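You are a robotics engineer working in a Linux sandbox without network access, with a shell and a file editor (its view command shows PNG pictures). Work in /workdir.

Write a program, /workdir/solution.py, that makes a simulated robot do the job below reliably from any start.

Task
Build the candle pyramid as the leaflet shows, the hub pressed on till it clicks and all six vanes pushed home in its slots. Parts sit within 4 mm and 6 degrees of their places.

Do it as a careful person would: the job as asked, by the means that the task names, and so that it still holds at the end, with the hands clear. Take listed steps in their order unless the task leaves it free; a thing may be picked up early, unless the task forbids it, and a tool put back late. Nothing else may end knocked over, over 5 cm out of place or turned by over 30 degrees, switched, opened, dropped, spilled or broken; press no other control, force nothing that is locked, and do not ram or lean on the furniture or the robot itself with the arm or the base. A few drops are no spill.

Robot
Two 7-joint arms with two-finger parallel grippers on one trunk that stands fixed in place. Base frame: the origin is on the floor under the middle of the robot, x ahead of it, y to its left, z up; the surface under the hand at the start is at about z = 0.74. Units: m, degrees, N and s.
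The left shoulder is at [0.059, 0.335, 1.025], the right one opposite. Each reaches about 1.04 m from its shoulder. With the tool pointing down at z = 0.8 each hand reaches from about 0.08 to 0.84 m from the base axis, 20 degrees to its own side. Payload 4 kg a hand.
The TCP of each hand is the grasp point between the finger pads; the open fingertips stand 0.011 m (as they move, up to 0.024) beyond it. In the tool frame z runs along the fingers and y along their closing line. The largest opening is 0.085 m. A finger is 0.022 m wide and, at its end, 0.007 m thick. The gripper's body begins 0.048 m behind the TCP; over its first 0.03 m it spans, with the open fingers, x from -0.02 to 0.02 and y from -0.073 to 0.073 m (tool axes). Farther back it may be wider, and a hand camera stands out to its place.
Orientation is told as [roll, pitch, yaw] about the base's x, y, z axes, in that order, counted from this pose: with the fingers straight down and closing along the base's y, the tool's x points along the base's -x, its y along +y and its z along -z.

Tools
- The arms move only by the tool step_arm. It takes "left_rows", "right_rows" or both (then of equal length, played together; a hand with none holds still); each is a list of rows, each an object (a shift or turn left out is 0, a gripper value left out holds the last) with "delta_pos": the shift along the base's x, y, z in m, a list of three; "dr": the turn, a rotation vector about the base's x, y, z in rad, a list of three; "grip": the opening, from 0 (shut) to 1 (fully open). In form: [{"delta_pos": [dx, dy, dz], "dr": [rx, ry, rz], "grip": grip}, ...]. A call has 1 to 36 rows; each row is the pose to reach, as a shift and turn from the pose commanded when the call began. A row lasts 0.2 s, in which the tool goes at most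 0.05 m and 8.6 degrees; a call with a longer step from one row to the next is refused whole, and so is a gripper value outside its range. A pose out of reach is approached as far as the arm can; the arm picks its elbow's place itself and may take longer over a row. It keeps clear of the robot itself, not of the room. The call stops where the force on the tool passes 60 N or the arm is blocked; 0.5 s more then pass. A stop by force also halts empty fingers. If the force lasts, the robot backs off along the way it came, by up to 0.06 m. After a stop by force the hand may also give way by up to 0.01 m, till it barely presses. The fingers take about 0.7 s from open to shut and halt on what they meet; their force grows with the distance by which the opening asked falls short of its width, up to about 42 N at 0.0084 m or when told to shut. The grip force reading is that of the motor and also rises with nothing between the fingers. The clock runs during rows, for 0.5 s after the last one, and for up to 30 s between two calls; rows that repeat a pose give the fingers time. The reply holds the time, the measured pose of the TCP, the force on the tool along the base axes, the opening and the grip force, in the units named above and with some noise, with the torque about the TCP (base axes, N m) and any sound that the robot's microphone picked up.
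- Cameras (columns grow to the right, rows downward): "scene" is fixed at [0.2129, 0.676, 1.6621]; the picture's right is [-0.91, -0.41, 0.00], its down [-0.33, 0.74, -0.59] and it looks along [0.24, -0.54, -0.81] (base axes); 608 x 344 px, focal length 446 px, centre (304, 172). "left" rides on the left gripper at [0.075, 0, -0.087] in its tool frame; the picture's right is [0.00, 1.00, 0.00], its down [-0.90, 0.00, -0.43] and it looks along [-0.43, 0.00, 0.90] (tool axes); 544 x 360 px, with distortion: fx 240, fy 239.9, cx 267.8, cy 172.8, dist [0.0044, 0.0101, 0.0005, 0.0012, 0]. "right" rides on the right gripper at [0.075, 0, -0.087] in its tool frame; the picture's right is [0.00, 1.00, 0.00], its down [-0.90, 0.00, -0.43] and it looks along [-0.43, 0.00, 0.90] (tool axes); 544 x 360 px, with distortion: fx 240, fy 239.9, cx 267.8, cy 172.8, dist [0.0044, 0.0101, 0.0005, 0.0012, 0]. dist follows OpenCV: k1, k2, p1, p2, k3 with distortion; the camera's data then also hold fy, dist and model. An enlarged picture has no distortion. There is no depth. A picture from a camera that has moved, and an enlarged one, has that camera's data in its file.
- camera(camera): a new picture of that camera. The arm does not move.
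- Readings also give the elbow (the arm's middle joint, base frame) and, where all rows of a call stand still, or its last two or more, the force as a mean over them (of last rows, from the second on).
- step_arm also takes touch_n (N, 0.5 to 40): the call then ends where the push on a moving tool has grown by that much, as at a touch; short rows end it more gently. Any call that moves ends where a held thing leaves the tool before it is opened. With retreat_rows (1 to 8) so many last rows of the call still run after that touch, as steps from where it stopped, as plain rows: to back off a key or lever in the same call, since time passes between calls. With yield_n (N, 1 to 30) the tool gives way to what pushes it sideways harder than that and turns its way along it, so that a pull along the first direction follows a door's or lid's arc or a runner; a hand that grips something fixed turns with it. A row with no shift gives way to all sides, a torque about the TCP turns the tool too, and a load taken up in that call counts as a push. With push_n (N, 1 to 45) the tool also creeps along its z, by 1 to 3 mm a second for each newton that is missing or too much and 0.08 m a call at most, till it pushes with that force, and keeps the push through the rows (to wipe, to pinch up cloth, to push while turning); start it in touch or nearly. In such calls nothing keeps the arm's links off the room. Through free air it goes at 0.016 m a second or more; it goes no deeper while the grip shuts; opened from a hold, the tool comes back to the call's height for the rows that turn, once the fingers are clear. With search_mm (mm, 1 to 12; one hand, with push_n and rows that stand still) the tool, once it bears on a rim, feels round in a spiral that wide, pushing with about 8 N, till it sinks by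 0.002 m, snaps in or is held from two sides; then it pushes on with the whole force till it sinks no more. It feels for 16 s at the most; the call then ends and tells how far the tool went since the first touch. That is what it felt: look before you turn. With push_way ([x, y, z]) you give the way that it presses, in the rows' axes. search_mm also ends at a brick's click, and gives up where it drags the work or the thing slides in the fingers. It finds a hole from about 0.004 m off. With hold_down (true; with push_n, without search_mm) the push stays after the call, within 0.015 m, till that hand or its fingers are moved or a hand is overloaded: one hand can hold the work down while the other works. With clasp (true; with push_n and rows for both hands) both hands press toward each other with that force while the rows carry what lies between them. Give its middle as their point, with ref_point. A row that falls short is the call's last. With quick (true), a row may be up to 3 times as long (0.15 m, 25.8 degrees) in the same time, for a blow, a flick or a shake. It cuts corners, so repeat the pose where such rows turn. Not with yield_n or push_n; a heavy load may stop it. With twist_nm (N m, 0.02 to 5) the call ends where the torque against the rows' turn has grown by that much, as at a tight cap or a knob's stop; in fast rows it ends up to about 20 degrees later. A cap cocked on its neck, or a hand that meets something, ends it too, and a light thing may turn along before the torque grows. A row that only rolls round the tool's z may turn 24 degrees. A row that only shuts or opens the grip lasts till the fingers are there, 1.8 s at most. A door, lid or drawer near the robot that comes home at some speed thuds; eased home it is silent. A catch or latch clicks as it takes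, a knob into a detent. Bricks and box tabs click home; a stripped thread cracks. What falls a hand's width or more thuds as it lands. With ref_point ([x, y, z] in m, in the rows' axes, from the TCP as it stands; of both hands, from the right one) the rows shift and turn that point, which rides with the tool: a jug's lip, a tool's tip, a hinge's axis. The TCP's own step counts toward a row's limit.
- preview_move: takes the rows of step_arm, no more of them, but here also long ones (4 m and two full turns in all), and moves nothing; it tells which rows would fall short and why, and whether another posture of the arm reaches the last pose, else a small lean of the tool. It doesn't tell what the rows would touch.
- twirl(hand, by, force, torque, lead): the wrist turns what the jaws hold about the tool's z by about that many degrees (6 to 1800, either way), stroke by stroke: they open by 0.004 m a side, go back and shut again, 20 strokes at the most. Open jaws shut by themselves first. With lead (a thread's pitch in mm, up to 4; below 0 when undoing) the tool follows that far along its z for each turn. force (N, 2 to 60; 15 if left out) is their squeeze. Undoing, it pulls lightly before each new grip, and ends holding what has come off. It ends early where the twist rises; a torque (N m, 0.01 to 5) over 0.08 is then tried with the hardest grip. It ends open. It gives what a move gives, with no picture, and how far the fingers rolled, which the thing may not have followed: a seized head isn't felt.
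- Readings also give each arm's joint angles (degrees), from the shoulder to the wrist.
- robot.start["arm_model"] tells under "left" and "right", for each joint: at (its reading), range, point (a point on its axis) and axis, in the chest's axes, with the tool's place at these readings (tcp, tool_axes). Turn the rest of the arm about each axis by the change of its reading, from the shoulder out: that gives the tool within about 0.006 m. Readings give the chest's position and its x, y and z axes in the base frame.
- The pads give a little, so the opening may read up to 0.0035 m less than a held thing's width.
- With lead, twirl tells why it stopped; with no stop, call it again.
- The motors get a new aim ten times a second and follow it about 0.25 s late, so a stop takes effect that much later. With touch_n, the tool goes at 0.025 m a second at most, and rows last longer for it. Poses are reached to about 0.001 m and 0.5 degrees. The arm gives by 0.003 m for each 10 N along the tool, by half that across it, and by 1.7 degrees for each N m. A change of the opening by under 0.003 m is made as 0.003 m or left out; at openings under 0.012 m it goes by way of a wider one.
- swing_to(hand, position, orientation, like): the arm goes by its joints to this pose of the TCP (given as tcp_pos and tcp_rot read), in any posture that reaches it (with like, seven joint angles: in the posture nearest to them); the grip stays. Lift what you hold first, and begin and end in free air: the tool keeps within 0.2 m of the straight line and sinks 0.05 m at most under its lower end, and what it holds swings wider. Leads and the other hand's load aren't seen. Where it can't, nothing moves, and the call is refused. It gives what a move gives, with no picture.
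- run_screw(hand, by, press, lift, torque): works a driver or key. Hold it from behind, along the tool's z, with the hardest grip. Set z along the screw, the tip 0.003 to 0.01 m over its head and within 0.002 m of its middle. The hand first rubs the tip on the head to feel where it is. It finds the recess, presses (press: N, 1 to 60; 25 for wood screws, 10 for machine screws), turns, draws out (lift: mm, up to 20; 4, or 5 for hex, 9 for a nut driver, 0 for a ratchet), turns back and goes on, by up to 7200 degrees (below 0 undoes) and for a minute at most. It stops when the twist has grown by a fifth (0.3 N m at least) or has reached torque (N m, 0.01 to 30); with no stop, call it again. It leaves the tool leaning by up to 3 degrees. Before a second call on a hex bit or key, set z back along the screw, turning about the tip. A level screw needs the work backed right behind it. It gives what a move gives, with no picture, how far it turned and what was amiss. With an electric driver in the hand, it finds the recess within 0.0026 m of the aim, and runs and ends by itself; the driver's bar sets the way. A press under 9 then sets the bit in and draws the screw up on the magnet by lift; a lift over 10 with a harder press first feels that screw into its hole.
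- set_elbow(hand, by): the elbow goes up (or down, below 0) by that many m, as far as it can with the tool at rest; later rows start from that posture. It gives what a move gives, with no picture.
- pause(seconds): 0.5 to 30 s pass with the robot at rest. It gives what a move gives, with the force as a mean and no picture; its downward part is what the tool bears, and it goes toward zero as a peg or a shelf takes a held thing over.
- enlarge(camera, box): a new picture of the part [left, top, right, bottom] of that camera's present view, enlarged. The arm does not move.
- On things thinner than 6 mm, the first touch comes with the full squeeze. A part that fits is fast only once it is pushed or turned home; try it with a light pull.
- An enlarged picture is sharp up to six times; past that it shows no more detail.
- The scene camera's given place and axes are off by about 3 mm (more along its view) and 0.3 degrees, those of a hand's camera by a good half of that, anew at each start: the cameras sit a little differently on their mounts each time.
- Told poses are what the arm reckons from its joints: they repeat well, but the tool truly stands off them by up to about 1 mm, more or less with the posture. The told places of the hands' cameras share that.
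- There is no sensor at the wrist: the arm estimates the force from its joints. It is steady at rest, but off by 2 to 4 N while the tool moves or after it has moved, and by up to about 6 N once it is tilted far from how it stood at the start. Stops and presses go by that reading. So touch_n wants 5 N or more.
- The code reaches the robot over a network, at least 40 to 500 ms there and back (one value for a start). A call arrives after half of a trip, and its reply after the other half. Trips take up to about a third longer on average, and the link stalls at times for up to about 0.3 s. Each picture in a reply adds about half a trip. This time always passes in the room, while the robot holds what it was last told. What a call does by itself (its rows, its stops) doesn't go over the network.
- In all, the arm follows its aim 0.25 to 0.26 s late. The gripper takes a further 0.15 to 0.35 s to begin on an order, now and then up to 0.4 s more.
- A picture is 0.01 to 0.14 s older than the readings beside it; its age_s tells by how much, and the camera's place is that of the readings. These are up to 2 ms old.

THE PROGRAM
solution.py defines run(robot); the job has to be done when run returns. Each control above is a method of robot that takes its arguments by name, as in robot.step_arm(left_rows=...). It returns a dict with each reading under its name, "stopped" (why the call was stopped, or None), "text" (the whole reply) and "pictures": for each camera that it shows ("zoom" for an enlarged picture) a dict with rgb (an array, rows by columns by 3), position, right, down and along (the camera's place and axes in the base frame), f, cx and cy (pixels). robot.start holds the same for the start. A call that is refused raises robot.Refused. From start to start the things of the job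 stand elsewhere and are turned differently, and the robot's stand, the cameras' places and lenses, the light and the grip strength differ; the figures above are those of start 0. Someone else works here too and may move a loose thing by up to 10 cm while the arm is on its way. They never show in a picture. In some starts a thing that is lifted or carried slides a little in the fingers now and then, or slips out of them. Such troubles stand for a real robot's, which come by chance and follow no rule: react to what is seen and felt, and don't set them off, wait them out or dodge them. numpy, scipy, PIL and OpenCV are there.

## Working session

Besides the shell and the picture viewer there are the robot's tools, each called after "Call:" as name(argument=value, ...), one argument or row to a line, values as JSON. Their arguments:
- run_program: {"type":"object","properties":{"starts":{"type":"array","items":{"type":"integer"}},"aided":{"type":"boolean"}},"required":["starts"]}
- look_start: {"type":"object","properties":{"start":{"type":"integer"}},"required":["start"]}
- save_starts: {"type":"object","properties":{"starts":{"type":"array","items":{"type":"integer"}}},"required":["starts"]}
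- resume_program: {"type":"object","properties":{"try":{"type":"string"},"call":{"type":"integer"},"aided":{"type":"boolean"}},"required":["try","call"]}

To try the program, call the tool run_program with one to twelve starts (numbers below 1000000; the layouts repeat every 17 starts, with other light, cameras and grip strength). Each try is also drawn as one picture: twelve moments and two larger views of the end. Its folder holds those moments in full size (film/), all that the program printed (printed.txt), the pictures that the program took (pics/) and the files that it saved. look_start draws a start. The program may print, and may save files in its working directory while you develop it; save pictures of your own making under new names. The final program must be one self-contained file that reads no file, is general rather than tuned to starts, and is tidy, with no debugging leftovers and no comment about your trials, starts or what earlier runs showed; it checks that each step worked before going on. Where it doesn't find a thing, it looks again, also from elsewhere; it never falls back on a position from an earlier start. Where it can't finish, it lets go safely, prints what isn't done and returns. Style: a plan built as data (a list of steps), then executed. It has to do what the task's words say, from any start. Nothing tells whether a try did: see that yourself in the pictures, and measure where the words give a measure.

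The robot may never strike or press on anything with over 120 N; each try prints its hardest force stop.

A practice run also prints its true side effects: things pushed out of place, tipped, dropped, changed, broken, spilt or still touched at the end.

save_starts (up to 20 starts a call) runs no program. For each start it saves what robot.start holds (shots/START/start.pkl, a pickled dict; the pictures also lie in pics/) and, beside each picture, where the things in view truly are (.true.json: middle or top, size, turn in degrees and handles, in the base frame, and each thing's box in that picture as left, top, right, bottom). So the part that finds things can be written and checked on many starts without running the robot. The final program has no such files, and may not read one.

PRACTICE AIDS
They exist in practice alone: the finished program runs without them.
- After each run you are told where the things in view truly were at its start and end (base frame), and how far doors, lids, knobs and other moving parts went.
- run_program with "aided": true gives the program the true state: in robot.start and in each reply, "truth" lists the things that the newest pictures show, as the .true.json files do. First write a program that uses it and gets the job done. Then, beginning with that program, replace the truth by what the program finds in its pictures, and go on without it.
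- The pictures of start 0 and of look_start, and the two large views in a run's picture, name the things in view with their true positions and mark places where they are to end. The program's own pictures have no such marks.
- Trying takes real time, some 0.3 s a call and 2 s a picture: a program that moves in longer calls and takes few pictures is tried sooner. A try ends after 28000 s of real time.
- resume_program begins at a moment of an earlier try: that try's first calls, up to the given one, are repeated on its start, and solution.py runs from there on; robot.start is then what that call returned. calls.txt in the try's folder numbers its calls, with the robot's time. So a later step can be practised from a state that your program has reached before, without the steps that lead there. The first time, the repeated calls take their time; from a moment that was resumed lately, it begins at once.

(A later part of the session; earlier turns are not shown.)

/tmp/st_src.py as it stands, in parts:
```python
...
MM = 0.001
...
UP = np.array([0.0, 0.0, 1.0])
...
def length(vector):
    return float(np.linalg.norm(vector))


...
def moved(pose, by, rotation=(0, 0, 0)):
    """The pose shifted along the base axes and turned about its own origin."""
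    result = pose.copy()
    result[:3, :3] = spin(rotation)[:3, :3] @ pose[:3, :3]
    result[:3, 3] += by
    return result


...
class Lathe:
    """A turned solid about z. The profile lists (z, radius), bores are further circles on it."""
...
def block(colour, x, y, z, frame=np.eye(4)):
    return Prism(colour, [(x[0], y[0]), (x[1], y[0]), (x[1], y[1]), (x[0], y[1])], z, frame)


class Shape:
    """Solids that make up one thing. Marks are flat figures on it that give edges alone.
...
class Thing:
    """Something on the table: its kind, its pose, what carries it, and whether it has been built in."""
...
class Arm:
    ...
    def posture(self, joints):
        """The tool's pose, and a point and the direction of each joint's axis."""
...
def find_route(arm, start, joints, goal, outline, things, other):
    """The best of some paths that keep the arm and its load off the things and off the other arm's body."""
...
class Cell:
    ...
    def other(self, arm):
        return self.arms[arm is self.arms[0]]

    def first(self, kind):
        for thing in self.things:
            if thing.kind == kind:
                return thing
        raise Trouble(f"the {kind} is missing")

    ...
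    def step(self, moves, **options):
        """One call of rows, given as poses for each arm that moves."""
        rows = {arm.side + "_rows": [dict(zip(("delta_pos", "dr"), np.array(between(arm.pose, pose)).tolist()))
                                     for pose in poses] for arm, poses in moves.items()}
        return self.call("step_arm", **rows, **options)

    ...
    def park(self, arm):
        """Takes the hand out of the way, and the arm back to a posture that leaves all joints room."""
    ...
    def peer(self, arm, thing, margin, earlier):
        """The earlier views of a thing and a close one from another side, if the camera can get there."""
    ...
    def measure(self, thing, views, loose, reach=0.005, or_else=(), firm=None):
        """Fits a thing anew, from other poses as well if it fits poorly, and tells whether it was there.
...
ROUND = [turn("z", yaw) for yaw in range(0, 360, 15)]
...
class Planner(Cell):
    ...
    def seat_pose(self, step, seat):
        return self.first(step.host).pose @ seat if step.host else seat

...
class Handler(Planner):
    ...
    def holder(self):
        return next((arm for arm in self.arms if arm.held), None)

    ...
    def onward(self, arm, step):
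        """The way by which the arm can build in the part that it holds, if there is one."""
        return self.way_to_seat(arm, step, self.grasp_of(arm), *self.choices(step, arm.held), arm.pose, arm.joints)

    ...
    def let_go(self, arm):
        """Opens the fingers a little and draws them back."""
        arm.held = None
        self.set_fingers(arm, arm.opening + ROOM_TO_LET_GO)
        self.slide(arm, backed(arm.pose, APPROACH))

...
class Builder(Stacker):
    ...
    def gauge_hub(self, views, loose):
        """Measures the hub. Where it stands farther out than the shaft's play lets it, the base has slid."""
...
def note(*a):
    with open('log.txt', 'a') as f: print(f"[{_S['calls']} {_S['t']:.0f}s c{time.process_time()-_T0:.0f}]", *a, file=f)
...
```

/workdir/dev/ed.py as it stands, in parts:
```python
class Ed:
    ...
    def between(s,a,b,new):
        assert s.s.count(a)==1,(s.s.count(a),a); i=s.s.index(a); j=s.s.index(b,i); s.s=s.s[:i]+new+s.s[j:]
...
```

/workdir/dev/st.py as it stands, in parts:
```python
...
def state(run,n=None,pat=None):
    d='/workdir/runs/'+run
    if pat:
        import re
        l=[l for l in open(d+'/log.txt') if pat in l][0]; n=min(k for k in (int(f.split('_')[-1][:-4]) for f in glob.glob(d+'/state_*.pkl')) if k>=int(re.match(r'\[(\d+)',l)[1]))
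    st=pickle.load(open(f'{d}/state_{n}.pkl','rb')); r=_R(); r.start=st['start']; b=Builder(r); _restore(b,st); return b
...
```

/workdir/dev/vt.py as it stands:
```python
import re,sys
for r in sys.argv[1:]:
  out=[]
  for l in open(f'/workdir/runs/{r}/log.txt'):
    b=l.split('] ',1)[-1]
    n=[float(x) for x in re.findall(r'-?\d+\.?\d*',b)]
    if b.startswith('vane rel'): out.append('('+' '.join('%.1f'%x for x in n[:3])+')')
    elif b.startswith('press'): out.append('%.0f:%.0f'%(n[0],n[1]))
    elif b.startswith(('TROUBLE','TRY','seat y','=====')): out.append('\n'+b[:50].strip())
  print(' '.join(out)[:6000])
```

```bash
cd /workdir && cat dev/t9.py dev/st.py dev/wrap.py dev/ed.py | head -190; sed -n 1,32p src/s7*.py
```

```text
from rt import *
import re
for run,n in (('030_start47',721),('030_start46',sorted(k for k in (int(f.split('_')[-1][:-4]) for f in glob.glob('/workdir/runs/030_start46/state_*')) if k<880)[-1])):
    b=state(run,n); step=b.to_do()[0]; parts=[t for t in b.things if t.kind=='vane' and not t.built]; arm=b.arms[1]
    print(run,n,show(parts[0].pose),'hub',show(b.first('hub').pose))
    us=b.usable(arm,step,parts[0]); print([round(g.cost,1) for g in us])
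    P=list(b.picks(arm,parts,us)); print(len(P),[round(p[0],1) for p in P])
    for g in us:
        for own in SYMMETRIES['vane']:
            tool=parts[0].pose@own@g.pose
            if tool[2,2]>0: continue
            near=backed(tool,APPROACH); out=hand_spheres(g.width+g.room)
            print(' strain %.1f'%arm.strain(tool[None])[0],[round(gaps(placed(t[None],out),b.things)[0]*1000) for t in (tool,backed(tool,.035),near,moved(tool,UP*LIFT))],explain(arm,arm.pose,arm.joints,near,out,b.things,b.other(arm).parked))
    save([top(b,box=(0.15,0.8,-0.6,0.2))],f'/tmp/t{run[-2:]}.png',1)
"""helpers: load a saved state into a Builder without a robot; top view drawing"""
import sys,glob,os,pickle
_src=''.join(open(f).read() for f in sorted(glob.glob('/workdir/src/s*.py')))+"\nRESUME=None\nSTOP_AT=None\nSKIP=True\n"+open('/workdir/dev/wrap.py').read()
open('/tmp/st_src.py','w').write(_src); exec(compile(_src,'/tmp/st_src.py','exec'))
from meas import save
VERB=[0]
def note(*a):
    if VERB[0]: print(*a)
class _R:
    class Refused(Exception): pass
def state(run,n=None,pat=None):
    d='/workdir/runs/'+run
    if pat:
        import re
        l=[l for l in open(d+'/log.txt') if pat in l][0]; n=min(k for k in (int(f.split('_')[-1][:-4]) for f in glob.glob(d+'/state_*.pkl')) if k>=int(re.match(r'\[(\d+)',l)[1]))
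    st=pickle.load(open(f'{d}/state_{n}.pkl','rb')); r=_R(); r.start=st['start']; b=Builder(r); _restore(b,st); return b
PAL=dict(wood=(120,80,50),brass=(200,170,60),beech=(220,180,120),fir=(30,110,70),steel=(200,200,210),leaf=(70,170,40),bark=(80,40,20),straw=(230,200,90),wax=(250,210,60),red=(200,40,40),maple=(240,210,170),veneer=(250,240,210),paper=(250,250,250))
def top(b,spheres=None,box=(0.15,0.95,-0.72,0.72),res=0.002,label=''):
    im=np.full((int((box[1]-box[0])/res),int((box[3]-box[2])/res),3),(125,145,105),np.uint8)
    px=lambda p:np.c_[(box[3]-p[:,1])/res,(box[1]-p[:,0])/res]
    S=[(carry(t.pose,s.corners),s.colour) for t in b.things for s in t.shape.solids]
    for c,col in sorted(S,key=lambda x:x[0][:,2].max()): cv2.fillConvexPoly(im,cv2.convexHull(np.rint(px(c)).astype(np.int32)),PAL.get(col,(0,0,0)))
    if spheres is not None:
        for s in spheres: cv2.circle(im,tuple(np.rint(px(s[None])[0]).astype(int)),int(s[3]/res),(0,0,255),1)
    cv2.putText(im,label,(4,16),0,0.55,(0,0,0),2); return im


# ================= dev wrapper
import pickle, time, os, traceback
np.set_printoptions(precision=2, suppress=True, linewidth=200)
_T0 = time.process_time(); _S = dict(calls=0, t=0.0, views=0, fits=[], robot=None)
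def note(*a):
    with open('log.txt', 'a') as f: print(f"[{_S['calls']} {_S['t']:.0f}s c{time.process_time()-_T0:.0f}]", *a, file=f)
def show(T): return f"{T[:3,3]*1000} tilt {angle(T[:3,2],UP):.1f}@{heading(T[:3,2]):.0f} yaw {heading(T[:3,0]):.1f}"
def _kind(shape): return next((k for k, v in SHAPES.items() if v is shape), '?')
_call = Cell.call
def _logged_call(self, name, **a):
    _S['calls'] += 1
    r = _call(self, name, **a); _S['t'] = r.get('time', _S['t']); _S['last'] = {**_S['last'], **{k: v for k, v in r.items() if 'times;' not in k and 'stopped in' not in k}}
    if name != 'enlarge':
        sides = [s for s in ('left', 'right') if s + '_rows' in a or a.get('hand') == s]
        opts = {k: v for k, v in a.items() if not k.endswith('_rows') and k not in ('position', 'orientation', 'like', 'push_way')}
        snd = [l for l in r['text'].splitlines() if any(w in l.lower() for w in ('heard', 'felt', 'search'))]
        for s in sides:
            rows = a.get(s + '_rows', [])
            note('.', name, s, len(rows), rows[0].get('grip', '') if rows else '', opts or '', r[s + '_tcp_pos'], r[s + '_tcp_rot'], 'F', r[s + '_ft_force'], 'w', r[s + '_gripper_width'], 'q', np.round(r[s + '_joint angles']).astype(int), (r['stopped'] or '')[:90], *snd)
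    return r
Cell.call = _logged_call
_look = Cell.look
def _logged_look(self, arm, points=None):
    v = _look(self, arm, points)
    for h, a in zip(v.hands, self.arms): h.opening = a.opening
    v.n = _S['calls']; v.truth = _S['last'].get('truth'); return v
Cell.look = _logged_look
def _keep(tag, kind, start, m, views, others):
    by, ro = between(start, m.pose); c = SHAPES[kind].middle
    note(tag, kind, 'q %.2f n %d' % (m.quality, m.count), 'views', [v.n for v in views], 'moved', (carry(m.pose, c) - carry(start, c)) * 1000, np.degrees(ro), '->', show(m.pose))
    _S['fits'].append(dict(tag=tag, kind=kind, start=start, pose=m.pose, q=m.quality, call=_S['calls'], others=[(t.kind, t.pose) for t in others if t.kind in SHAPES],
        views=[dict(n=v.n, side=v.side, camera=v.camera, told=v.told, f=v.f, centre=v.centre, hands=[(h.pose, h.opening) for h in v.hands]) for v in views]))
_depth = [0]
def _wrapfit(name):
    f = globals()[name]
    def g(*a, **k):
        _depth[0] += 1
        try: m = f(*a, **k)
        finally: _depth[0] -= 1
        if not _depth[0]:
            if name == 'fit' and _S.get('many') is not None: _S['many'].append((a, m))
            elif name == 'fit': _keep(name, _kind(a[0]), a[1], m, a[2], a[4] if len(a) > 4 else ())
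            elif name == 'identify': _keep(name, a[0], a[1][0], m, a[2], a[3])
            elif name == 'fit_turned': _keep(name, a[0], a[1], m, a[2], a[4])
            else: note(name, show(m[0]), {s: np.r_[e[:3, 3] * 1000, np.degrees(between(np.eye(4), e)[1])] for s, e in m[1].items()})
        return m
    globals()[name] = g
for _n in ('fit', 'identify', 'fit_turned', 'mounting_errors'): _wrapfit(_n)
_search = search
def search(kind, *a):
    r = _search(kind, *a); note('search', kind, len(r), *([show(r[0])] if r else [])); return r
_Trouble_init = Trouble.__init__
def _trouble(self, *a): Exception.__init__(self, *a); note('TROUBLE', *a, '| in', ' < '.join(x.name for x in traceback.extract_stack()[-2::-1] if x.name not in ('g', '_logged_step', '_logged_call'))[:60])
Trouble.__init__ = _trouble
def _state(b):
    ix = lambda t: b.things.index(t) if t in b.things else None
    return dict(start=_S['start'], room=b.room.__dict__, call=_S['calls'], things=[dict(kind=t.kind, pose=t.pose, host=ix(t.host), built=t.built, sure=t.sure) for t in b.things],
                arms=[dict(held=ix(a.held), grip=a.grip, width=a.width, camera_error=a.camera_error) for a in b.arms], reading={k: v for k, v in _S['last'].items() if k not in ('pictures', 'truth')})
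def _restore(b, st):
    b.room = Room.__new__(Room); b.room.__dict__ = st.get('room') or dict(gains=st['gains'], corner=np.array([.24, -.675])); b.things = [Thing(t['kind'], t['pose']) for t in st['things']]
    for t, d in zip(b.things, st['things']): t.host, t.built, t.sure = None if d['host'] is None else b.things[d['host']], d['built'], d['sure']
    for a, d in zip(b.arms, st['arms']):
        a.held, a.grip, a.width, a.camera_error = None if d['held'] is None else b.things[d['held']], d['grip'], d['width'], d['camera_error']; a.read(st['reading'])
    b.surveyed = True; b.overviews = 1
_carry_out = Builder.carry_out
def _logged_step(self, step):
    pickle.dump(_state(self), open(f"state_{_S['calls']}.pkl", 'wb')); note('===== STEP', step.kind)
    if step.kind == STOP_AT: raise SystemExit
    return _carry_out(self, step)
Builder.carry_out = _logged_step
class _Proxy:
    def __init__(s, robot, start): s._r, s.start = robot, start
    def __getattr__(s, n): return getattr(s._r, n)
_run = run
def run(robot):
    global PLAN
    _S['start'] = _S['last'] = robot.start
    if RESUME:
        st = pickle.load(open(RESUME, 'rb')); _S['start'] = st['start']; _S['calls'] = st['call']; _S['last'] = st['reading']
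        robot = _Proxy(robot, st['start']); Cell.survey = lambda self: _restore(self, st)
    try: _run(robot)
    except SystemExit: pass
    except Exception: note(traceback.format_exc()); print(traceback.format_exc().splitlines()[-1][-150:])
    finally: pickle.dump(_S['fits'], open('fits.pkl', 'wb')); note('END')
def _wrapmany(name):
    f = getattr(Builder, name)
    def g(self, *a, **k):
        _S['many'] = []
        try: return f(self, *a, **k)
        finally:
            many, _S['many'] = _S['many'], None
            if name == 'gauge_rotor' and many: many = many[1:] or many
            if many:
                x, m = max(many, key=lambda p: p[1].quality); _keep(f'{name}[{len(many)}]', _kind(x[0]) if _kind(x[0]) != '?' else 'hub', many[0][0][1], m, x[2], x[4])
    setattr(Builder, name, g)
for _n in ('find_in_hand', 'gauge_rotor'): _wrapmany(_n)
_grasp = Builder.grasp
def _logged_grasp(self, arm, part, grasp):
    note('GRASP', arm.side, part.kind, show(part.pose), 'lean %.0f' % angle((part.pose @ grasp.pose)[:3, 2], -UP), 'vs axis %.0f' % angle(grasp.pose[:3, 2], -UP), 'cost %.1f room %.0f' % (grasp.cost, grasp.room * 1000)); return _grasp(self, arm, part, grasp)
Builder.grasp = _logged_grasp
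_recover = Builder.recover
def _logged_recover(self, let_down):
    pickle.dump(_state(self), open(f"state_{_S['calls']}.pkl", 'wb')); note('RECOVER', let_down); return _recover(self, let_down)
Builder.recover = _logged_recover
class Ed:
    def __init__(s,name): s.p=__import__('glob').glob(f'/workdir/src/{name}*.py')[0]; s.s=open(s.p).read()
    def __enter__(s): return s
    def __call__(s,a,b):
        assert s.s.count(a)==1,(s.s.count(a),a); s.s=s.s.replace(a,b)
    def between(s,a,b,new):
        assert s.s.count(a)==1,(s.s.count(a),a); i=s.s.index(a); j=s.s.index(b,i); s.s=s.s[:i]+new+s.s[j:]
    def __exit__(s,e,*_):
        if not e: open(s.p,'w').write(s.s)


# ---------------------------------------------------------------- grasps and seats

APPROACH, LIFT, HOVER = 0.07, 0.035, 0.02
ROOM_TO_GRASP, ROOM_TO_LET_GO = 0.018, 0.01

Grasp = collections.namedtuple("Grasp", "pose width cost room", defaults=[0.0, ROOM_TO_GRASP])
Step = collections.namedtuple("Step", "kind host seats depth force")


def along_axis(height, width, depth, leans, cost=0.0):
    """Grasps across a round part at a height of its axis, which lies that deep beyond the TCP.

    Those cost more in which the hand's camera sees the part end on.
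    """
    return [Grasp(backed(shift(0, 0, height * MM) @ leaning(0, lean), depth * MM), width * MM,
                  cost + abs(lean) / 45 + 1.5 * (15 < lean < 65)) for lean in leans]


def by_faces(x, y, slope, cost=0.0):
    """A grasp of a vane by its faces, from its wide end's side and with the camera toward the tang."""
    pose = shift(x * MM, y * MM, 0) @ turn("z", slope - 90) @ turn("x", -90) @ FINGERS_DOWN
    return Grasp(backed(pose, 5 * MM), 3 * MM, cost)


SLANTS = (-75, -60, -45, -30, -20, 20, 30, 45, 60, 75)
GRASPS = {
    "turntable": along_axis(165, 6, 10, (0, -20, 20)) + along_axis(120, 6, 14, (-60, -45, 45, 60), 1),
    "tree": along_axis(49, 32, 10, SLANTS) + along_axis(49, 32, 18, SLANTS, 1.5),
    "skep": along_axis(22, 28, 14, SLANTS) + along_axis(22, 28, 18, SLANTS, 0.7),
    "post": along_axis(144, 17, 5, (0,)) + along_axis(110, 14, 21, (-60, 60, 75, 90), 1),
```

```bash
cd /workdir/dev && timeout 500 python3 t9.py 2>&1 | cut -c1-260; python3 - <<'E'
from st import *
b=state('030_start47',721); a=b.arms[1]
print(a.points*1000, a.tool[:3,3], np.degrees(a.limits).T)
s,e,w=a.points[[1,3,5]]; print(length(e-s),length(w-e),length(a.tool[:3,3]-w))
for q4 in (90,110,120,130,135,140,145,150):
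    q=np.radians([-20,15,0,q4,0,100,80]); P=a.posture(q)[1]; print(q4, round(length(P[5]-P[1]),3))
E
grep -n "vane" ../src/s2*.py
```

```text
030_start47 721 [ 342.19 -221.97  762.74] tilt 90.0@158 yaw -112.0 hub [417.36 -50.76 950.06] tilt 0.5@-72 yaw -90.6
[np.float64(0.5), np.float64(1.1), np.float64(1.0), np.float64(2.6), np.float64(3.9)]
2 [np.float64(7.6), np.float64(10.5)]
 strain 9.7 [8, 9, 35, 11] ({'q4@end': 7, 'q6@start': 23, 'gap@mid': 1}, 'ends', array([0.02, 0.03]))
 strain 7.2 [8, 9, 32, 11] ('OK', array([-99.,  59., -72., 140.,  29.,  29.,  76.]), np.float64(0.19))
 strain 8.2 [8, 9, 34, 11] ({'q4@end': 7, 'q6@start': 22, 'q6@mid': 1, 'gap@mid': 1}, 'ends', array([0.02, 0.03]))
 strain 7.2 [9, 11, 39, 11] ('OK', array([-56.,  22., -67., 137.,  27.,  34.,  37.]), np.float64(0.16))
 strain 3.4 [9, 13, 40, 12] ('OK', array([-36.,  22., -59., 132.,  32.,  43.,  22.]), np.float64(0.25))
030_start46 779 [ 345.07 -247.87  762.68] tilt 90.0@160 yaw -109.9 hub [541.89  41.3  948.59] tilt 0.3@-142 yaw -34.4
[np.float64(1.0), np.float64(1.3), np.float64(1.0), np.float64(2.4), np.float64(3.3)]
4 [np.float64(7.3), np.float64(7.2), np.float64(10.2), np.float64(10.2)]
 strain 7.1 [8, 9, 35, 11] ('OK', array([-88.,  38., -64., 137.,   9.,  29.,  91.]), np.float64(0.21))
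 strain 5.7 [8, 9, 32, 11] ('OK', array([-97.,  53., -64., 134.,  12.,  34.,  98.]), np.float64(0.21))
 strain 6.2 [8, 9, 34, 11] ('OK', array([-73.,  25., -60., 138.,   6.,  28.,  80.]), np.float64(0.23))
 strain 6.3 [9, 11, 39, 11] ('OK', array([-49.,  16., -49., 136.,  12.,  32.,  62.]), np.float64(0.25))
 strain 3.7 [9, 13, 40, 12] ('OK', array([-29.,  16., -40., 132.,  22.,  39.,  41.]), np.float64(0.27))
[[  60.13 -330.08  896.4 ]
 [  56.53 -334.08 1024.8 ]
 [ 132.06 -410.45 1205.8 ]
 [ 208.49 -477.72 1390.  ]
 [ 374.34 -351.35 1394.8 ]
 [ 460.12 -289.22 1395.6 ]
 [ 460.12 -289.02 1228.1 ]] [ 0.46 -0.29  1.09] [[-130. -126. -130.   15. -175. -117. -175.]
 [ 130.  126.  130.  145.  175.  117.  175.]]
0.42082578343062577 0.31445001192558414 0.30950003231017614
90 0.525
110 0.431
120 0.379
130 0.325
135 0.298
140 0.271
145 0.243
150 0.216
18:def vane_solids(frame=np.eye(4)):
19:    """A vane from the tip of its tang on along x."""
65:    "vane": Shape(vane_solids()),
71:    "vane tray": Shape(
90:    "vane tray": [("cross", shift(0, 0, 10 * MM))]
91:    + [("vane", shift(x * MM, y * MM, 7.5 * MM) @ turn("y", -9.8) @ turn("x", 90)) for x, y in VANE_RACKS],
96:         "cross": (0,), "hub": (0, 90, 135), "vane": (0,)}
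```

```bash
cd /workdir && cat dev/lr.sh dev/lg.sh; grep -n "TROUBLE\|STEP\|GRASP\|RECOVER" runs/030_start47/log.txt | sed -n '/\[721/,$p' | cut -c1-200 | head -40
```

```text
#!/bin/bash
# lr.sh RUN FROM TO [width]: log lines of these calls, with moves
awk -v a=$2 -v b=$3 '{n=substr($1,2)+0; if (n>=a && n<=b) print}' /workdir/runs/$1/log.txt | sed -E 's/ [0-9]+s c[0-9]+\]/]/; s/ q \[[-0-9 ]*\]//; s/views \[[0-9, ]*\] //; s/ +/ /g; s/\[ /[/g; s/step_arm //; s/the force on the tool changed.*/TOUCH/; s/, / /g' | cut -c1-${4:-150}
#!/bin/bash
# lg.sh RUN [from-pattern] : condensed log
grep -v '\] \. ' /workdir/runs/$1/log.txt | grep -v '^  ' | grep -v '^$' | sed -n "/${2:-===== STEP}/,\$p" | sed -E 's/ c[0-9]+\]/]/; s/views \[[0-9, ]*\] //; s/ +/ /g; s/\[ /[/g' | cut -c1-${3:-150}
1196:[721 1169s c106] ===== STEP vane
1199:[723 1178s c108] GRASP left vane [ 342.19 -221.97  762.74] tilt 90.0@158 yaw -112.0 lean 6 vs axis 90 cost 2.3 room 18
1228:[751 1242s c113] TROUBLE there is no free way for the vane | in go_to_seat < bring < slot_in < carry_out < work < run < run 
1231:[753 1246s c113] RECOVER False
1235:[756 1251s c113] ===== STEP vane
1251:[771 1270s c117] TROUBLE there is no free way for the vane | in go_to_seat < bring < slot_in < carry_out < work < run < run 
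1254:[773 1276s c117] RECOVER False
1259:[777 1285s c117] ===== STEP vane
1275:[792 1305s c119] TROUBLE there is no free way for the vane | in go_to_seat < bring < slot_in < carry_out < work < run < run 
1278:[794 1310s c119] RECOVER False
1283:[798 1319s c119] ===== STEP vane
1298:[812 1354s c122] TROUBLE the left hand did not get through: stopped in row 21 (left hand): the held thing left the tool; the commanded pose is now the measured one | in play < go_to_seat < bring 
1301:[814 1357s c122] RECOVER True
1305:[817 1360s c122] TROUBLE the left hand did not get through: None | in play < park < recover < _logged_recover < work < run < run <
1309:[820 1370s c122] ===== STEP vane
1323:[838 1401s c122] TROUBLE no vane is to be seen | in locate < spot < take_stock < carry_out < work < run < run < 
1324:[838 1401s c122] RECOVER False
1325:[838 1401s c122] ===== STEP vane
1337:[852 1422s c123] TROUBLE no vane is to be seen | in locate < spot < take_stock < carry_out < work < run < run < 
1338:[852 1422s c123] RECOVER False
1339:[852 1422s c123] ===== STEP vane
1352:[868 1448s c124] TROUBLE no vane is to be seen | in locate < spot < take_stock < carry_out < work < run < run < 
1353:[868 1448s c124] RECOVER True
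```

```bash
cd /workdir && for s in 42 48; do echo == $s; grep -n "TROUBLE\|STEP\|RECOVER" runs/030_start$s/log.txt | grep -B1 "TROUBLE" | grep -v "^--" | cut -c1-170 | head -30; done
```

```text
== 42
144:[93 192s c27] ===== STEP skep
170:[117 246s c38] TROUBLE the skep has to be grasped anew | in hand_over < carry_out < work < run < run < <module> < _run_c
214:[148 302s c46] ===== STEP post
225:[158 323s c48] TROUBLE the post is not seen in the fingers | in find_in_hand < sight < <lambda> < bring < build_in < carry_o
232:[162 334s c49] ===== STEP post
235:[165 342s c51] TROUBLE the post is not seen in the fingers | in find_in_hand < sight < <lambda> < bring < build_in < carry_o
242:[169 354s c51] ===== STEP post
245:[172 362s c53] TROUBLE the post is not seen in the fingers | in find_in_hand < sight < <lambda> < bring < build_in < carry_o
320:[230 458s c59] ===== STEP post
356:[262 521s c65] TROUBLE the post does not sit in its seat | in build_in < carry_out < work < run < run < <module> < _run_co
361:[265 528s c65] ===== STEP post
395:[290 579s c72] TROUBLE the post is not seen in the fingers | in find_in_hand < sight < <lambda> < bring < build_in < carry_o
583:[440 860s c91] ===== STEP hub
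603:[457 903s c100] TROUBLE the hub is not in the fingers | in check_hold < grasp < _logged_grasp < fetch < carry_out < wor
1507:[895 1448s c126] ===== STEP vane
1520:[907 1472s c127] TROUBLE the hub is not where it was | in gauge_hub < gauge_rotor < take_knob < slot_in < carry_out < 
1528:[912 1484s c127] ===== STEP vane
1548:[927 1516s c128] TROUBLE the hub is not where it was | in gauge_hub < gauge_rotor < take_knob < slot_in < carry_out < 
1554:[930 1522s c129] ===== STEP vane
1747:[1044 1680s c138] TROUBLE the right hand did not get through: None | in play < look_from < peer < look_over < work < run < run < <mo
== 48
140:[96 203s c18] ===== STEP skep
161:[116 250s c25] TROUBLE the skep is not seen in the fingers | in find_in_hand < sight < <lambda> < bring < build_in < carry_o
166:[118 258s c25] ===== STEP skep
171:[123 269s c27] TROUBLE the left hand did not get through: stopped in row 10 (left hand): the held thing left the tool; the commanded pose is now the measured one | in
177:[127 277s c27] ===== STEP skep
201:[154 339s c33] TROUBLE no grasp of the skep is free | in fetch < carry_out < work < run < run < <module> < _run_code 
205:[156 350s c33] ===== STEP skep
216:[166 371s c39] TROUBLE no grasp of the skep is free | in fetch < carry_out < work < run < run < <module> < _run_code 
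220:[168 382s c39] ===== STEP skep
230:[177 401s c44] TROUBLE no grasp of the skep is free | in fetch < carry_out < work < run < run < <module> < _run_code 
233:[178 408s c44] ===== STEP skep
259:[202 466s c51] TROUBLE the skep has to be grasped anew | in hand_over < carry_out < work < run < run < <module> < _run_c
263:[204 471s c51] ===== STEP skep
276:[217 510s c56] TROUBLE the right hand did not get through: None | in play < look_from < peer < look_round < inspect < fetch < car
741:[554 1122s c108] ===== STEP vane
868:[617 1213s c111] TROUBLE the hub is not where it was | in gauge_hub < sight_hub < standing_out < push_home < slot_in <
1228:[803 1490s c120] ===== STEP vane
1410:[883 1600s c124] TROUBLE the hub is not where it was | in gauge_hub < sight_hub < standing_out < push_home < slot_in <
1419:[890 1618s c124] ===== STEP vane
1619:[1015 1833s c145] TROUBLE the right hand did not get through: None | in play < look_from < peer < look_over < work < run < run < <mo
```

```bash
cd /workdir && cp -r src /tmp/src_030 && cd dev && python3 - <<'E'
from ed import Ed
with Ed('s5') as r:
    r('''TRUNK = Shape([block("trunk", (-300, 160), (-450, 450), (0, 910))]
              + [Lathe("trunk", [(900, 65), (1100, 65)], (60, y)) for y in (-333, 333)])''',
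      '''TRUNK = Shape([block("trunk", (-300, 160), (-450, 450), (0, 910)), block("trunk", (-300, 60), (-450, 450), (910, 1400))]
              + [Lathe("trunk", [(900, 90), (1180, 90)], (60, y)) for y in (-333, 333)])''')
    r('''        return (((reach[:, 0] - 0.5) / 0.2) ** 6 + ((bend - 65) / 42) ** 6 + np.exp(-((180 - np.abs(roll)) / 20) ** 2) * 3
                + (np.maximum(0.1 - self.sign * wrists[:, 1], 0) / 0.3) ** 2 + 0.5 * (1 + along[:, 2]))''',
      '''        return (np.maximum((reach[:, 0] - 0.5) / 0.2, (0.5 - reach[:, 0]) / 0.22) ** 6
                + np.maximum((bend - 65) / 42, (65 - bend) / 54) ** 6 + np.exp(-((180 - np.abs(roll)) / 20) ** 2) * 3
                + (np.maximum(0.1 - self.sign * wrists[:, 1], 0) / 0.3) ** 2 + 0.5 * (1 + along[:, 2]))''')
E
timeout 500 python3 t9.py 2>&1 | cut -c1-200; cd ..; dev/lr.sh 030_start47 721 752 170 | head -40
```

```text
030_start47 721 [ 342.19 -221.97  762.74] tilt 90.0@158 yaw -112.0 hub [417.36 -50.76 950.06] tilt 0.5@-72 yaw -90.6
[np.float64(0.5), np.float64(1.1), np.float64(1.0), np.float64(2.6), np.float64(3.7)]
2 [np.float64(5.4), np.float64(8.3)]
 strain 6.7 [8, 9, 35, 11] ({'q4@end': 7, 'q6@start': 23, 'gap@mid': 1}, 'ends', array([0.02, 0.03]))
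 strain 5.0 [8, 9, 32, 11] ('OK', array([-99.,  59., -72., 140.,  29.,  29.,  76.]), np.float64(0.19))
 strain 4.4 [8, 9, 34, 11] ({'q4@end': 7, 'q6@start': 22, 'q6@mid': 1, 'gap@mid': 1}, 'ends', array([0.02, 0.03]))
 strain 2.7 [9, 11, 39, 11] ('OK', array([-56.,  22., -67., 137.,  27.,  34.,  37.]), np.float64(0.16))
 strain 1.4 [9, 13, 40, 12] ('OK', array([-36.,  22., -59., 132.,  32.,  43.,  22.]), np.float64(0.25))
030_start46 779 [ 345.07 -247.87  762.68] tilt 90.0@160 yaw -109.9 hub [541.89  41.3  948.59] tilt 0.3@-142 yaw -34.4
[np.float64(0.8), np.float64(1.3), np.float64(1.0), np.float64(2.4), np.float64(3.3)]
4 [np.float64(5.1), np.float64(6.0), np.float64(8.0), np.float64(9.0)]
 strain 5.2 [8, 9, 35, 11] ('OK', array([-88.,  38., -64., 137.,   9.,  29.,  91.]), np.float64(0.21))
 strain 4.5 [8, 9, 32, 11] ('OK', array([-97.,  53., -64., 134.,  12.,  34.,  98.]), np.float64(0.21))
 strain 3.2 [8, 9, 34, 11] ('OK', array([-73.,  25., -60., 138.,   6.,  28.,  80.]), np.float64(0.23))
 strain 2.4 [9, 11, 39, 11] ('OK', array([-49.,  16., -49., 136.,  12.,  32.,  62.]), np.float64(0.25))
 strain 1.5 [9, 13, 40, 12] ('OK', array([-29.,  16., -40., 132.,  22.,  39.,  41.]), np.float64(0.27))
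[721] . left 6 [0.4177 -0.0506 1.0683] [0.8 0.8 -9.1] F [-1.9 -0.3 -1.9] w 0.0276 
[721] ===== STEP vane
[722] . right 10 [0.4539 -0.473 1.1765] [0.1 0.0 -119.8] F [0.8 0.9 -0.8] w 0.0 
[723] . swing_to right 0 {'hand': 'right'} [0.4535 -0.4713 1.1764] [-0.1 0.0 -120.0] F [0.8 1.0 -0.3] w 0.0 
[723] GRASP left vane [342.19 -221.97 762.74] tilt 90.0@158 yaw -112.0 lean 6 vs axis 90 cost 2.3 room 18
[724] . left 1 0.24705882352941172 [0.4175 -0.0508 1.0683] [0.8 0.8 -9.1] F [0.4 0.5 -1.2] w 0.0204 
[725] . left 21 [0.3628 -0.1789 0.9667] [-1.9 -2.5 119.4] F [0.4 -0.9 -1.2] w 0.0204 
[726] . left 20 [0.308 -0.3052 0.8676] [-0.3 6.1 -111.7] F [-0.2 -0.4 -2.4] w 0.0208 
[727] fit vane q 0.77 n 117 moved [-0.83 -1.37 -0.68] [0.17 -0.18 0.11] -> [341.3 -223.27 762.27] tilt 90.1@158 yaw -111.9
[728] . left 3 [0.3091 -0.3049 0.8387] [0.2 6.4 -112.3] F [-0.9 -0.9 -2.3] w 0.0208 
[729] . left 4 {'touch_n': 10} [0.3104 -0.3001 0.7954] [0.1 6.5 -111.7] F [-0.2 -1.1 -2.5] w 0.0204 
[730] . left 1 0.0 [0.3105 -0.3001 0.7955] [0.1 6.5 -111.7] F [0.4 -0.7 -2.1] w 0.0032 
[731] . left 6 [0.3103 -0.3001 0.8317] [0.1 6.5 -111.7] F [-1.2 -0.5 -0.5] w 0.0028 
[732] . left 6 {'touch_n': 12} [0.3159 -0.2701 0.8974] [0.4 6.5 -116.6] F [-0.1 -1.6 -4.1] w 0.0028 
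[733] . left 8 {'touch_n': 12} [0.2831 -0.2413 0.9546] [-1.6 -9.2 -112.9] F [-1.3 -1.7 -3.0] w 0.0028 
[734] . left 10 {'touch_n': 12} [0.2203 -0.1982 1.0554] [-13.4 -9.0 -119.9] F [-1.5 -1.2 -3.3] w 0.0028 
[735] . left 19 [0.4525 0.4724 1.1757] [0.0 -0.1 119.8] F [0.4 -0.7 -3.3] w 0.0028 
[736] . right 1 0.4235294117647059 [0.4536 -0.4713 1.1763] [-0.1 -0.1 -120.0] F [-0.1 0.2 0.3] w 0.036 
[737] . right 12 [0.4178 -0.0508 1.0584] [0.1 -0.1 -135.5] F [0.0 0.0 0.0] w 0.036 
[738] gauge_rotor[1] hub q 0.66 n 566 moved [0.16 0.22 0.14] [0.18 0.33 -0.7 ] -> [416.31 -48.04 949.83] tilt 0.4@-41 yaw -91.2
[739] . right 4 [0.4158 -0.0481 1.028] [0.0 0.3 -135.9] F [-2.0 0.6 2.5] w 0.036 
[740] . right 3 {'touch_n': 8} [0.4165 -0.0485 0.9987] [0.0 -0.2 -135.5] F [-0.7 1.5 0.7] w 0.036 
[741] . right 6 [0.4164 -0.0482 0.9987] [0.2 -0.1 -98.3] F [-0.9 1.1 -0.2] w 0.036 
[742] . right 1 0.17647058823529413 [0.4168 -0.0483 0.9988] [0.2 0.0 -98.4] F [-1.0 1.3 -0.2] w 0.018 
[743] . right 6 [0.4167 -0.0484 0.9988] [-0.2 -0.3 -135.2] F [1.1 0.3 0.5] w 0.018 
[744] . right 1 0.3294117647058824 [0.4167 -0.0484 0.9988] [-0.2 -0.3 -135.2] F [1.0 0.4 0.3] w 0.028 
[745] . right 6 [0.4166 -0.0475 0.9989] [0.0 -0.2 -98.3] F [0.5 0.5 0.1] w 0.028 
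[746] . right 1 0.17647058823529413 [0.4167 -0.0475 0.9989] [0.0 -0.2 -98.4] F [0.5 0.4 0.3] w 0.0176 
[747] . right 6 [0.4169 -0.049 0.999] [0.0 -0.1 -135.5] F [-0.9 1.8 3.3] w 0.0176 
[748] . right 1 0.3294117647058824 [0.4167 -0.0492 0.9986] [0.0 -0.1 -135.5] F [-1.0 1.9 0.7] w 0.028 
[749] . right 1 [0.4157 -0.0484 0.9987] [0.0 -0.1 -135.5] F [-1.0 1.5 0.6] w 0.028 
[750] . right 1 0.0 [0.4158 -0.0485 0.9988] [0.0 -0.1 -135.5] F [-0.9 1.3 0.7] w 0.0176 
[751] fit hub q 0.83 n 319 moved [-0.8 -0.27 -0.24] [-0.22 -0.39 0.92] -> [415.67 -48.41 949.59] tilt 0.1@-173 yaw -164.7
[751] TROUBLE there is no free way for the vane | in go_to_seat < bring < slot_in < carry_out < work < run < run 
[752] . right 1 0.3247058823529411 [0.4158 -0.0485 0.9988] [0.0 -0.1 -135.5] F [-1.1 1.5 0.6] w 0.0276 
```

```bash
cd /workdir/dev && python3 - <<'E'
from ed import Ed
with Ed('s7') as r:
    r('''        Planning ahead, the other arm is taken to be where it will be by then.
        """''','''        Planning ahead, the other arm is taken to be where it will be by then, and the hub's other slots to be filled.
        """''')
    r('''            route = other is not None and find_route(arm, start, joints, hover, outline, things, other)
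''','''            beside = [Thing("vane", self.seat_pose(step, yaw @ seat)) for yaw in ROUND[4::4] if ahead and step.host == "hub"]
            route = other is not None and find_route(arm, start, joints, hover, outline, things + beside, other)
''')
    r('''            if onward:
                yield cost + onward[2], arm, part, grasp
''','''            if onward:
                across = step.host == "hub" and arm.sign * lifted[1, 3] < -0.1
                yield cost + onward[2] + 4 * across, arm, part, grasp
''')
with Ed('s8') as r:
    r('''PATIENCE = 7
''','''PATIENCE = 7
# The push down on the hub that keeps the base from sliding off under it while a vane is pushed in.
BEARING_DOWN = 18
''')
    r('''        self.anchor, self.aside, self.flaws = None, 0.3 * MM, []
''','''        self.anchor, self.unladen, self.aside, self.flaws = None, 0.0, 0.3 * MM, []
''')
    r('''    def press(self, arm, goal, way, limit):''','''    def strayed(self, holder):
        """How far to the side the hand on the hub is from where it took hold."""
        return (holder.pose - self.anchor)[:3, 3] * [1, 1, 0]

    def bear_down(self, holder, force):
        """Has the hand on the hub press down that hard, where it took hold."""
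        for _ in range(4):
            missing, strayed = force - (holder.force[2] - self.unladen), self.strayed(holder)
            if abs(missing) > 4 or length(strayed) > 0.002:
                by = -UP * np.clip(missing, -20, 20) * 0.25 * MM - strayed
                self.step({holder: [moved(holder.pose, by * share) for share in (0.25, 0.5, 0.75, 1)]})

    def press(self, arm, goal, way, limit):''')
    r('''        holder, calm = self.other(arm), arm.force
        rest, given = holder.pose, {hand: np.zeros(6) for hand in self.arms}
        for _ in range(30):
            target, strayed = moved(goal, (holder.pose - rest)[:3, 3]), (holder.pose - self.anchor)[:3, 3]
''','''        holder, calm = self.other(arm), arm.force
        rest, given = holder.pose, {hand: np.zeros(6) for hand in self.arms}
        for _ in range(30):
            target, strayed = moved(goal, (holder.pose - rest)[:3, 3]), self.strayed(holder)
''')
    r('''"hub", strayed / MM)''','''"hub", strayed / MM, "down %.0f" % (holder.force[2] - self.unladen))''')
    r('''            back = np.r_[(holder.pose - self.anchor)[:3, 3], 0, 0, 0]
''','''            back = np.r_[self.strayed(holder), 0, 0, 0]
''')
    r('''        note("eased", arm.force - calm, holder.force, (holder.pose - self.anchor)[:3, 3] / MM)
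''','''        note("eased", arm.force - calm, holder.force, (holder.pose - self.anchor)[:3, 3] / MM)
        if push < 4:
            self.bear_down(holder, BEARING_DOWN)
''')
    r('''        self.anchor = holder.pose
        try:
            self.gauge_hub(''','''        self.anchor, self.unladen = holder.pose, holder.force[2]
        try:
            self.bear_down(holder, BEARING_DOWN)
            self.gauge_hub(''')
    r('''        finally:
            self.let_go(holder)
''','''        finally:
            self.bear_down(holder, 0)
            self.let_go(holder)
''')
E
cd ..; python3 dev/vt.py 030_start48 | sed -n 1,200p | cut -c1-130 | awk '/STEP/{n++} n==2' | head -70
```

```text
===== STEP tree 
```

```bash
cd /workdir/dev && python3 - <<'E'
from ed import Ed
with Ed('s8') as r:
    r.between('''    def bear_down(self, holder, force):''','''    def press(self''','''    def bear_down(self, holder, force):
        """Has the hand on the hub press down that hard."""
        for _ in range(3):
            missing = np.clip(force - (holder.force[2] - self.unladen), -20, 20)
            if abs(missing) > 5:
                self.step({holder: [moved(holder.pose, -UP * missing * 0.25 * MM * share) for share in (0.25, 0.5, 0.75, 1)]})

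''')
    r('''        if push < 4:
            self.bear_down(holder, BEARING_DOWN)
''','''        self.bear_down(holder, BEARING_DOWN)
''')
    r('''        self.anchor, self.unladen = holder.pose, holder.force[2]
        try:
            self.bear_down(holder, BEARING_DOWN)
''','''        self.unladen = holder.force[2]
        try:
            self.bear_down(holder, BEARING_DOWN)
            self.anchor = holder.pose
''')
E
cat vt.py; cd ..; for s in 45 46 48; do grep "STEP vane" runs/030_start$s/log.txt | cut -d' ' -f1 | tr '\n' ' '; echo; done
```

```text
import re,sys
for r in sys.argv[1:]:
  out=[]
  for l in open(f'/workdir/runs/{r}/log.txt'):
    b=l.split('] ',1)[-1]
    n=[float(x) for x in re.findall(r'-?\d+\.?\d*',b)]
    if b.startswith('vane rel'): out.append('('+' '.join('%.1f'%x for x in n[:3])+')')
    elif b.startswith('press'): out.append('%.0f:%.0f'%(n[0],n[1]))
    elif b.startswith(('TROUBLE','TRY','seat y','=====')): out.append('\n'+b[:50].strip())
  print(' '.join(out)[:6000])
[406 [480 [570 [658 [743 [836 
[336 [410 [484 [613 [704 [779 
[476 [554 [625 [722 [803 [890 
```

```bash
cd /workdir/dev && python3 - <<'E'
from ed import Ed
with Ed('s8') as r:
    r.between('''        whole, views = Thing("base"''','''        self.measure(self.first("turntable"), views, self.play_of''','''        fence, views = Thing("fence", self.first("base").pose, Shape([Lathe("wood", [(0, 125), (250, 145)])])), []
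        for arm in self.arms:
            self.park(arm)
        self.things.append(fence)
        try:
            for arm in self.arms:
                views = self.peer(arm, fence, 0, self.peer(arm, fence, 0, views))
                self.park(arm)
        finally:
            self.things.remove(fence)
''')
E
cd ..; dev/lr.sh 030_start42 148 185 160 | head -60
```

```text
[148] fit skep q 0.84 n 578 moved [0.88 0.76 -0.84] [-0.91 0.88 0.01] -> [528.61 3.96 783.71] tilt 0.5@-106 yaw -118.8
[148] left at [-0.59 0.28 -0.87] tilt 1.3@165 yaw 0.0
[148] ===== STEP post
[148] GRASP left post [507.7 196.4 756.04] tilt 0.0@-142 yaw -80.2 lean 0 vs axis 0 cost 0.2 room 18
[149] . left 1 0.411764705882353 [0.568 0.0762 0.834] [3.8 71.4 65.1] F [-2.8 -1.4 -1.4] w 0.0352 
[150] . left 21 [0.5174 0.1769 1.0207] [10.0 6.8 119.1] F [-2.3 -0.5 -1.6] w 0.0352 
[151] . left 7 [0.5077 0.1955 0.9745] [0.1 -0.2 129.9] F [-0.7 0.1 -1.5] w 0.0352 
[152] fit post q 0.47 n 250 moved [-2.89 -1.22 0.18] [-0.96 -0.94 0. ] -> [506.25 193.72 756.24] tilt 1.3@135 yaw -80.2
[153] . left 3 [0.5033 0.1978 0.9474] [0.0 1.3 129.9] F [-0.7 0.0 0.4] w 0.0352 
[154] . left 4 {'touch_n': 10} [0.5038 0.1957 0.9048] [0.0 1.3 129.9] F [-1.0 0.0 0.4] w 0.0352 
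[155] . left 1 0.0 [0.5037 0.1957 0.9048] [-0.5 1.5 129.9] F [-0.3 0.5 0.3] w 0.0163 
[156] . left 6 [0.5033 0.1953 0.9398] [-0.5 1.5 129.9] F [-2.0 0.3 -0.9] w 0.0163 
[157] . left 20 [0.5644 0.0023 0.9412] [0.3 -0.2 -178.6] F [-1.2 -0.1 -1.7] w 0.0163 
[158] TROUBLE the post is not seen in the fingers | in find_in_hand < sight < <lambda> < bring < build_in < carry_o
[158] find_in_hand[35] post q 0.33 n 186 moved [5.94 -1.15 0.82] [-0.43 -7.19 0.04] -> [580.85 -0.3 793.68] tilt 7.0@174 yaw -28.7
[158] RECOVER False
[159] . left 1 0.0 [0.5645 0.0021 0.9414] [0.4 -0.2 -178.6] F [-1.2 0.0 -1.7] w 0.0163 
[160] . right 1 0.7211764705882352 [0.4539 -0.4715 1.1765] [-0.1 -0.2 -120.2] F [0.1 0.4 -0.6] w 0.0612 
[161] . left 21 [0.3688 0.2473 1.0529] [0.2 0.0 134.7] F [-2.4 -0.5 -1.4] w 0.0163 
[162] . left 12 [0.4529 0.4717 1.1757] [-0.2 0.2 120.0] F [-1.3 0.0 -0.2] w 0.0163 
[162] ===== STEP post
[163] . left 21 [0.5647 0.0015 1.0714] [-0.3 0.0 -178.4] F [-1.3 -0.6 0.0] w 0.0163 
[164] . left 10 [0.5638 0.0025 0.9416] [0.2 0.2 -177.9] F [-1.6 0.7 -1.0] w 0.0163 
[165] TROUBLE the post is not seen in the fingers | in find_in_hand < sight < <lambda> < bring < build_in < carry_o
[165] find_in_hand[35] post q 0.30 n 47 moved [-30.1 0.04 8.63] [0.21 37.62 -1.41] -> [480.46 3.02 819.34] tilt 37.4@-1 yaw -35.2
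[165] RECOVER False
[166] . left 1 0.0 [0.5637 0.0025 0.9414] [0.2 0.1 -177.9] F [-1.6 0.8 -0.9] w 0.0163 
[167] . right 1 0.8376470588235293 [0.4539 -0.4715 1.1765] [-0.1 -0.2 -120.2] F [0.1 0.9 0.3] w 0.0713 
[168] . left 21 [0.3684 0.2477 1.0525] [0.3 -0.1 134.8] F [-1.1 -1.5 -0.2] w 0.0163 
[169] . left 12 [0.454 0.4718 1.1768] [-0.3 -0.3 120.0] F [-1.5 -1.3 -0.8] w 0.0163 
[169] ===== STEP post
[170] . left 21 [0.5644 0.0009 1.0709] [-0.1 0.3 -178.5] F [-1.0 -0.8 -0.6] w 0.0163 
[171] . left 10 [0.5637 0.0026 0.9406] [0.2 0.0 -178.1] F [-1.1 -0.9 0.3] w 0.0163 
[172] TROUBLE the post is not seen in the fingers | in find_in_hand < sight < <lambda> < bring < build_in < carry_o
[172] find_in_hand[35] post q 0.30 n 179 moved [-0.42 -1.12 -0.24] [-0.83 0.66 -0.02] -> [562.27 -0.31 791.38] tilt 1.2@57 yaw -28.1
[172] RECOVER False
[173] . left 1 0.0 [0.5637 0.0024 0.9407] [0.2 0.0 -178.1] F [-1.1 -0.9 0.4] w 0.0163 
[174] . left 21 [0.3903 0.3042 1.0952] [-0.3 -0.2 131.1] F [-0.8 -0.8 -0.4] w 0.0163 
[175] . left 10 [0.4532 0.4711 1.1759] [0.3 0.3 120.0] F [-0.8 0.2 -0.1] w 0.0163 
[175] ===== STEP post
[176] . left 21 [0.5647 0.0021 1.0711] [-0.1 -0.4 -178.3] F [-0.9 -2.1 -0.5] w 0.0163 
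[177] . left 10 [0.5639 0.0021 0.9417] [0.1 0.1 -178.3] F [-1.1 0.5 0.2] w 0.0163 
[178] find_in_hand[35] post q 0.43 n 173 moved [-0.85 -1.22 0.82] [-0.28 1.52 -0.1 ] -> [560.98 0.21 793.55] tilt 1.5@15 yaw -28.4
[178] fit base q 0.63 n 453 moved [0.56 -0.87 0.08] [0. -0. 0.03] -> [496.72 -1.15 742.22] tilt 0.0@12 yaw 1.8
[179] . left 3 [0.5633 0.0018 0.9242] [-0.3 1.8 -177.9] F [-1.4 -0.7 -0.9] w 0.0163 
[180] . left 2 [0.5649 0.0017 0.9244] [-0.2 1.3 -177.9] F [-2.6 -0.4 -0.2] w 0.0163 
[181] . left 2 [0.564 0.0015 0.924] [-0.2 1.3 -178.4] F [-0.8 -0.3 -0.2] w 0.0163 
[182] . left 2 [0.5635 0.0025 0.9248] [-0.3 1.8 -178.0] F [-1.5 -1.1 0.0] w 0.0163 
[183] . left 9 {'touch_n': 8} [0.5655 0.0024 0.9089] [-0.2 1.1 -178.4] F [-2.5 -0.4 0.9] w 0.0163 stopped in row 9 (left hand): TOUCH
[183] touch post [1.5 0.49 0.52]
[184] . left 8 {'push_n': 15} [0.5668 0.0016 0.909] [-0.3 1.3 -178.4] F [-4.0 1.3 13.8] w 0.0163 
[184] pushed post 15 [2.8 -0.31 0.62] 
[185] . left 2 [0.566 0.002 0.909] [-0.1 1.6 -178.4] F [-2.2 0.9 12.5] w 0.0163 
```

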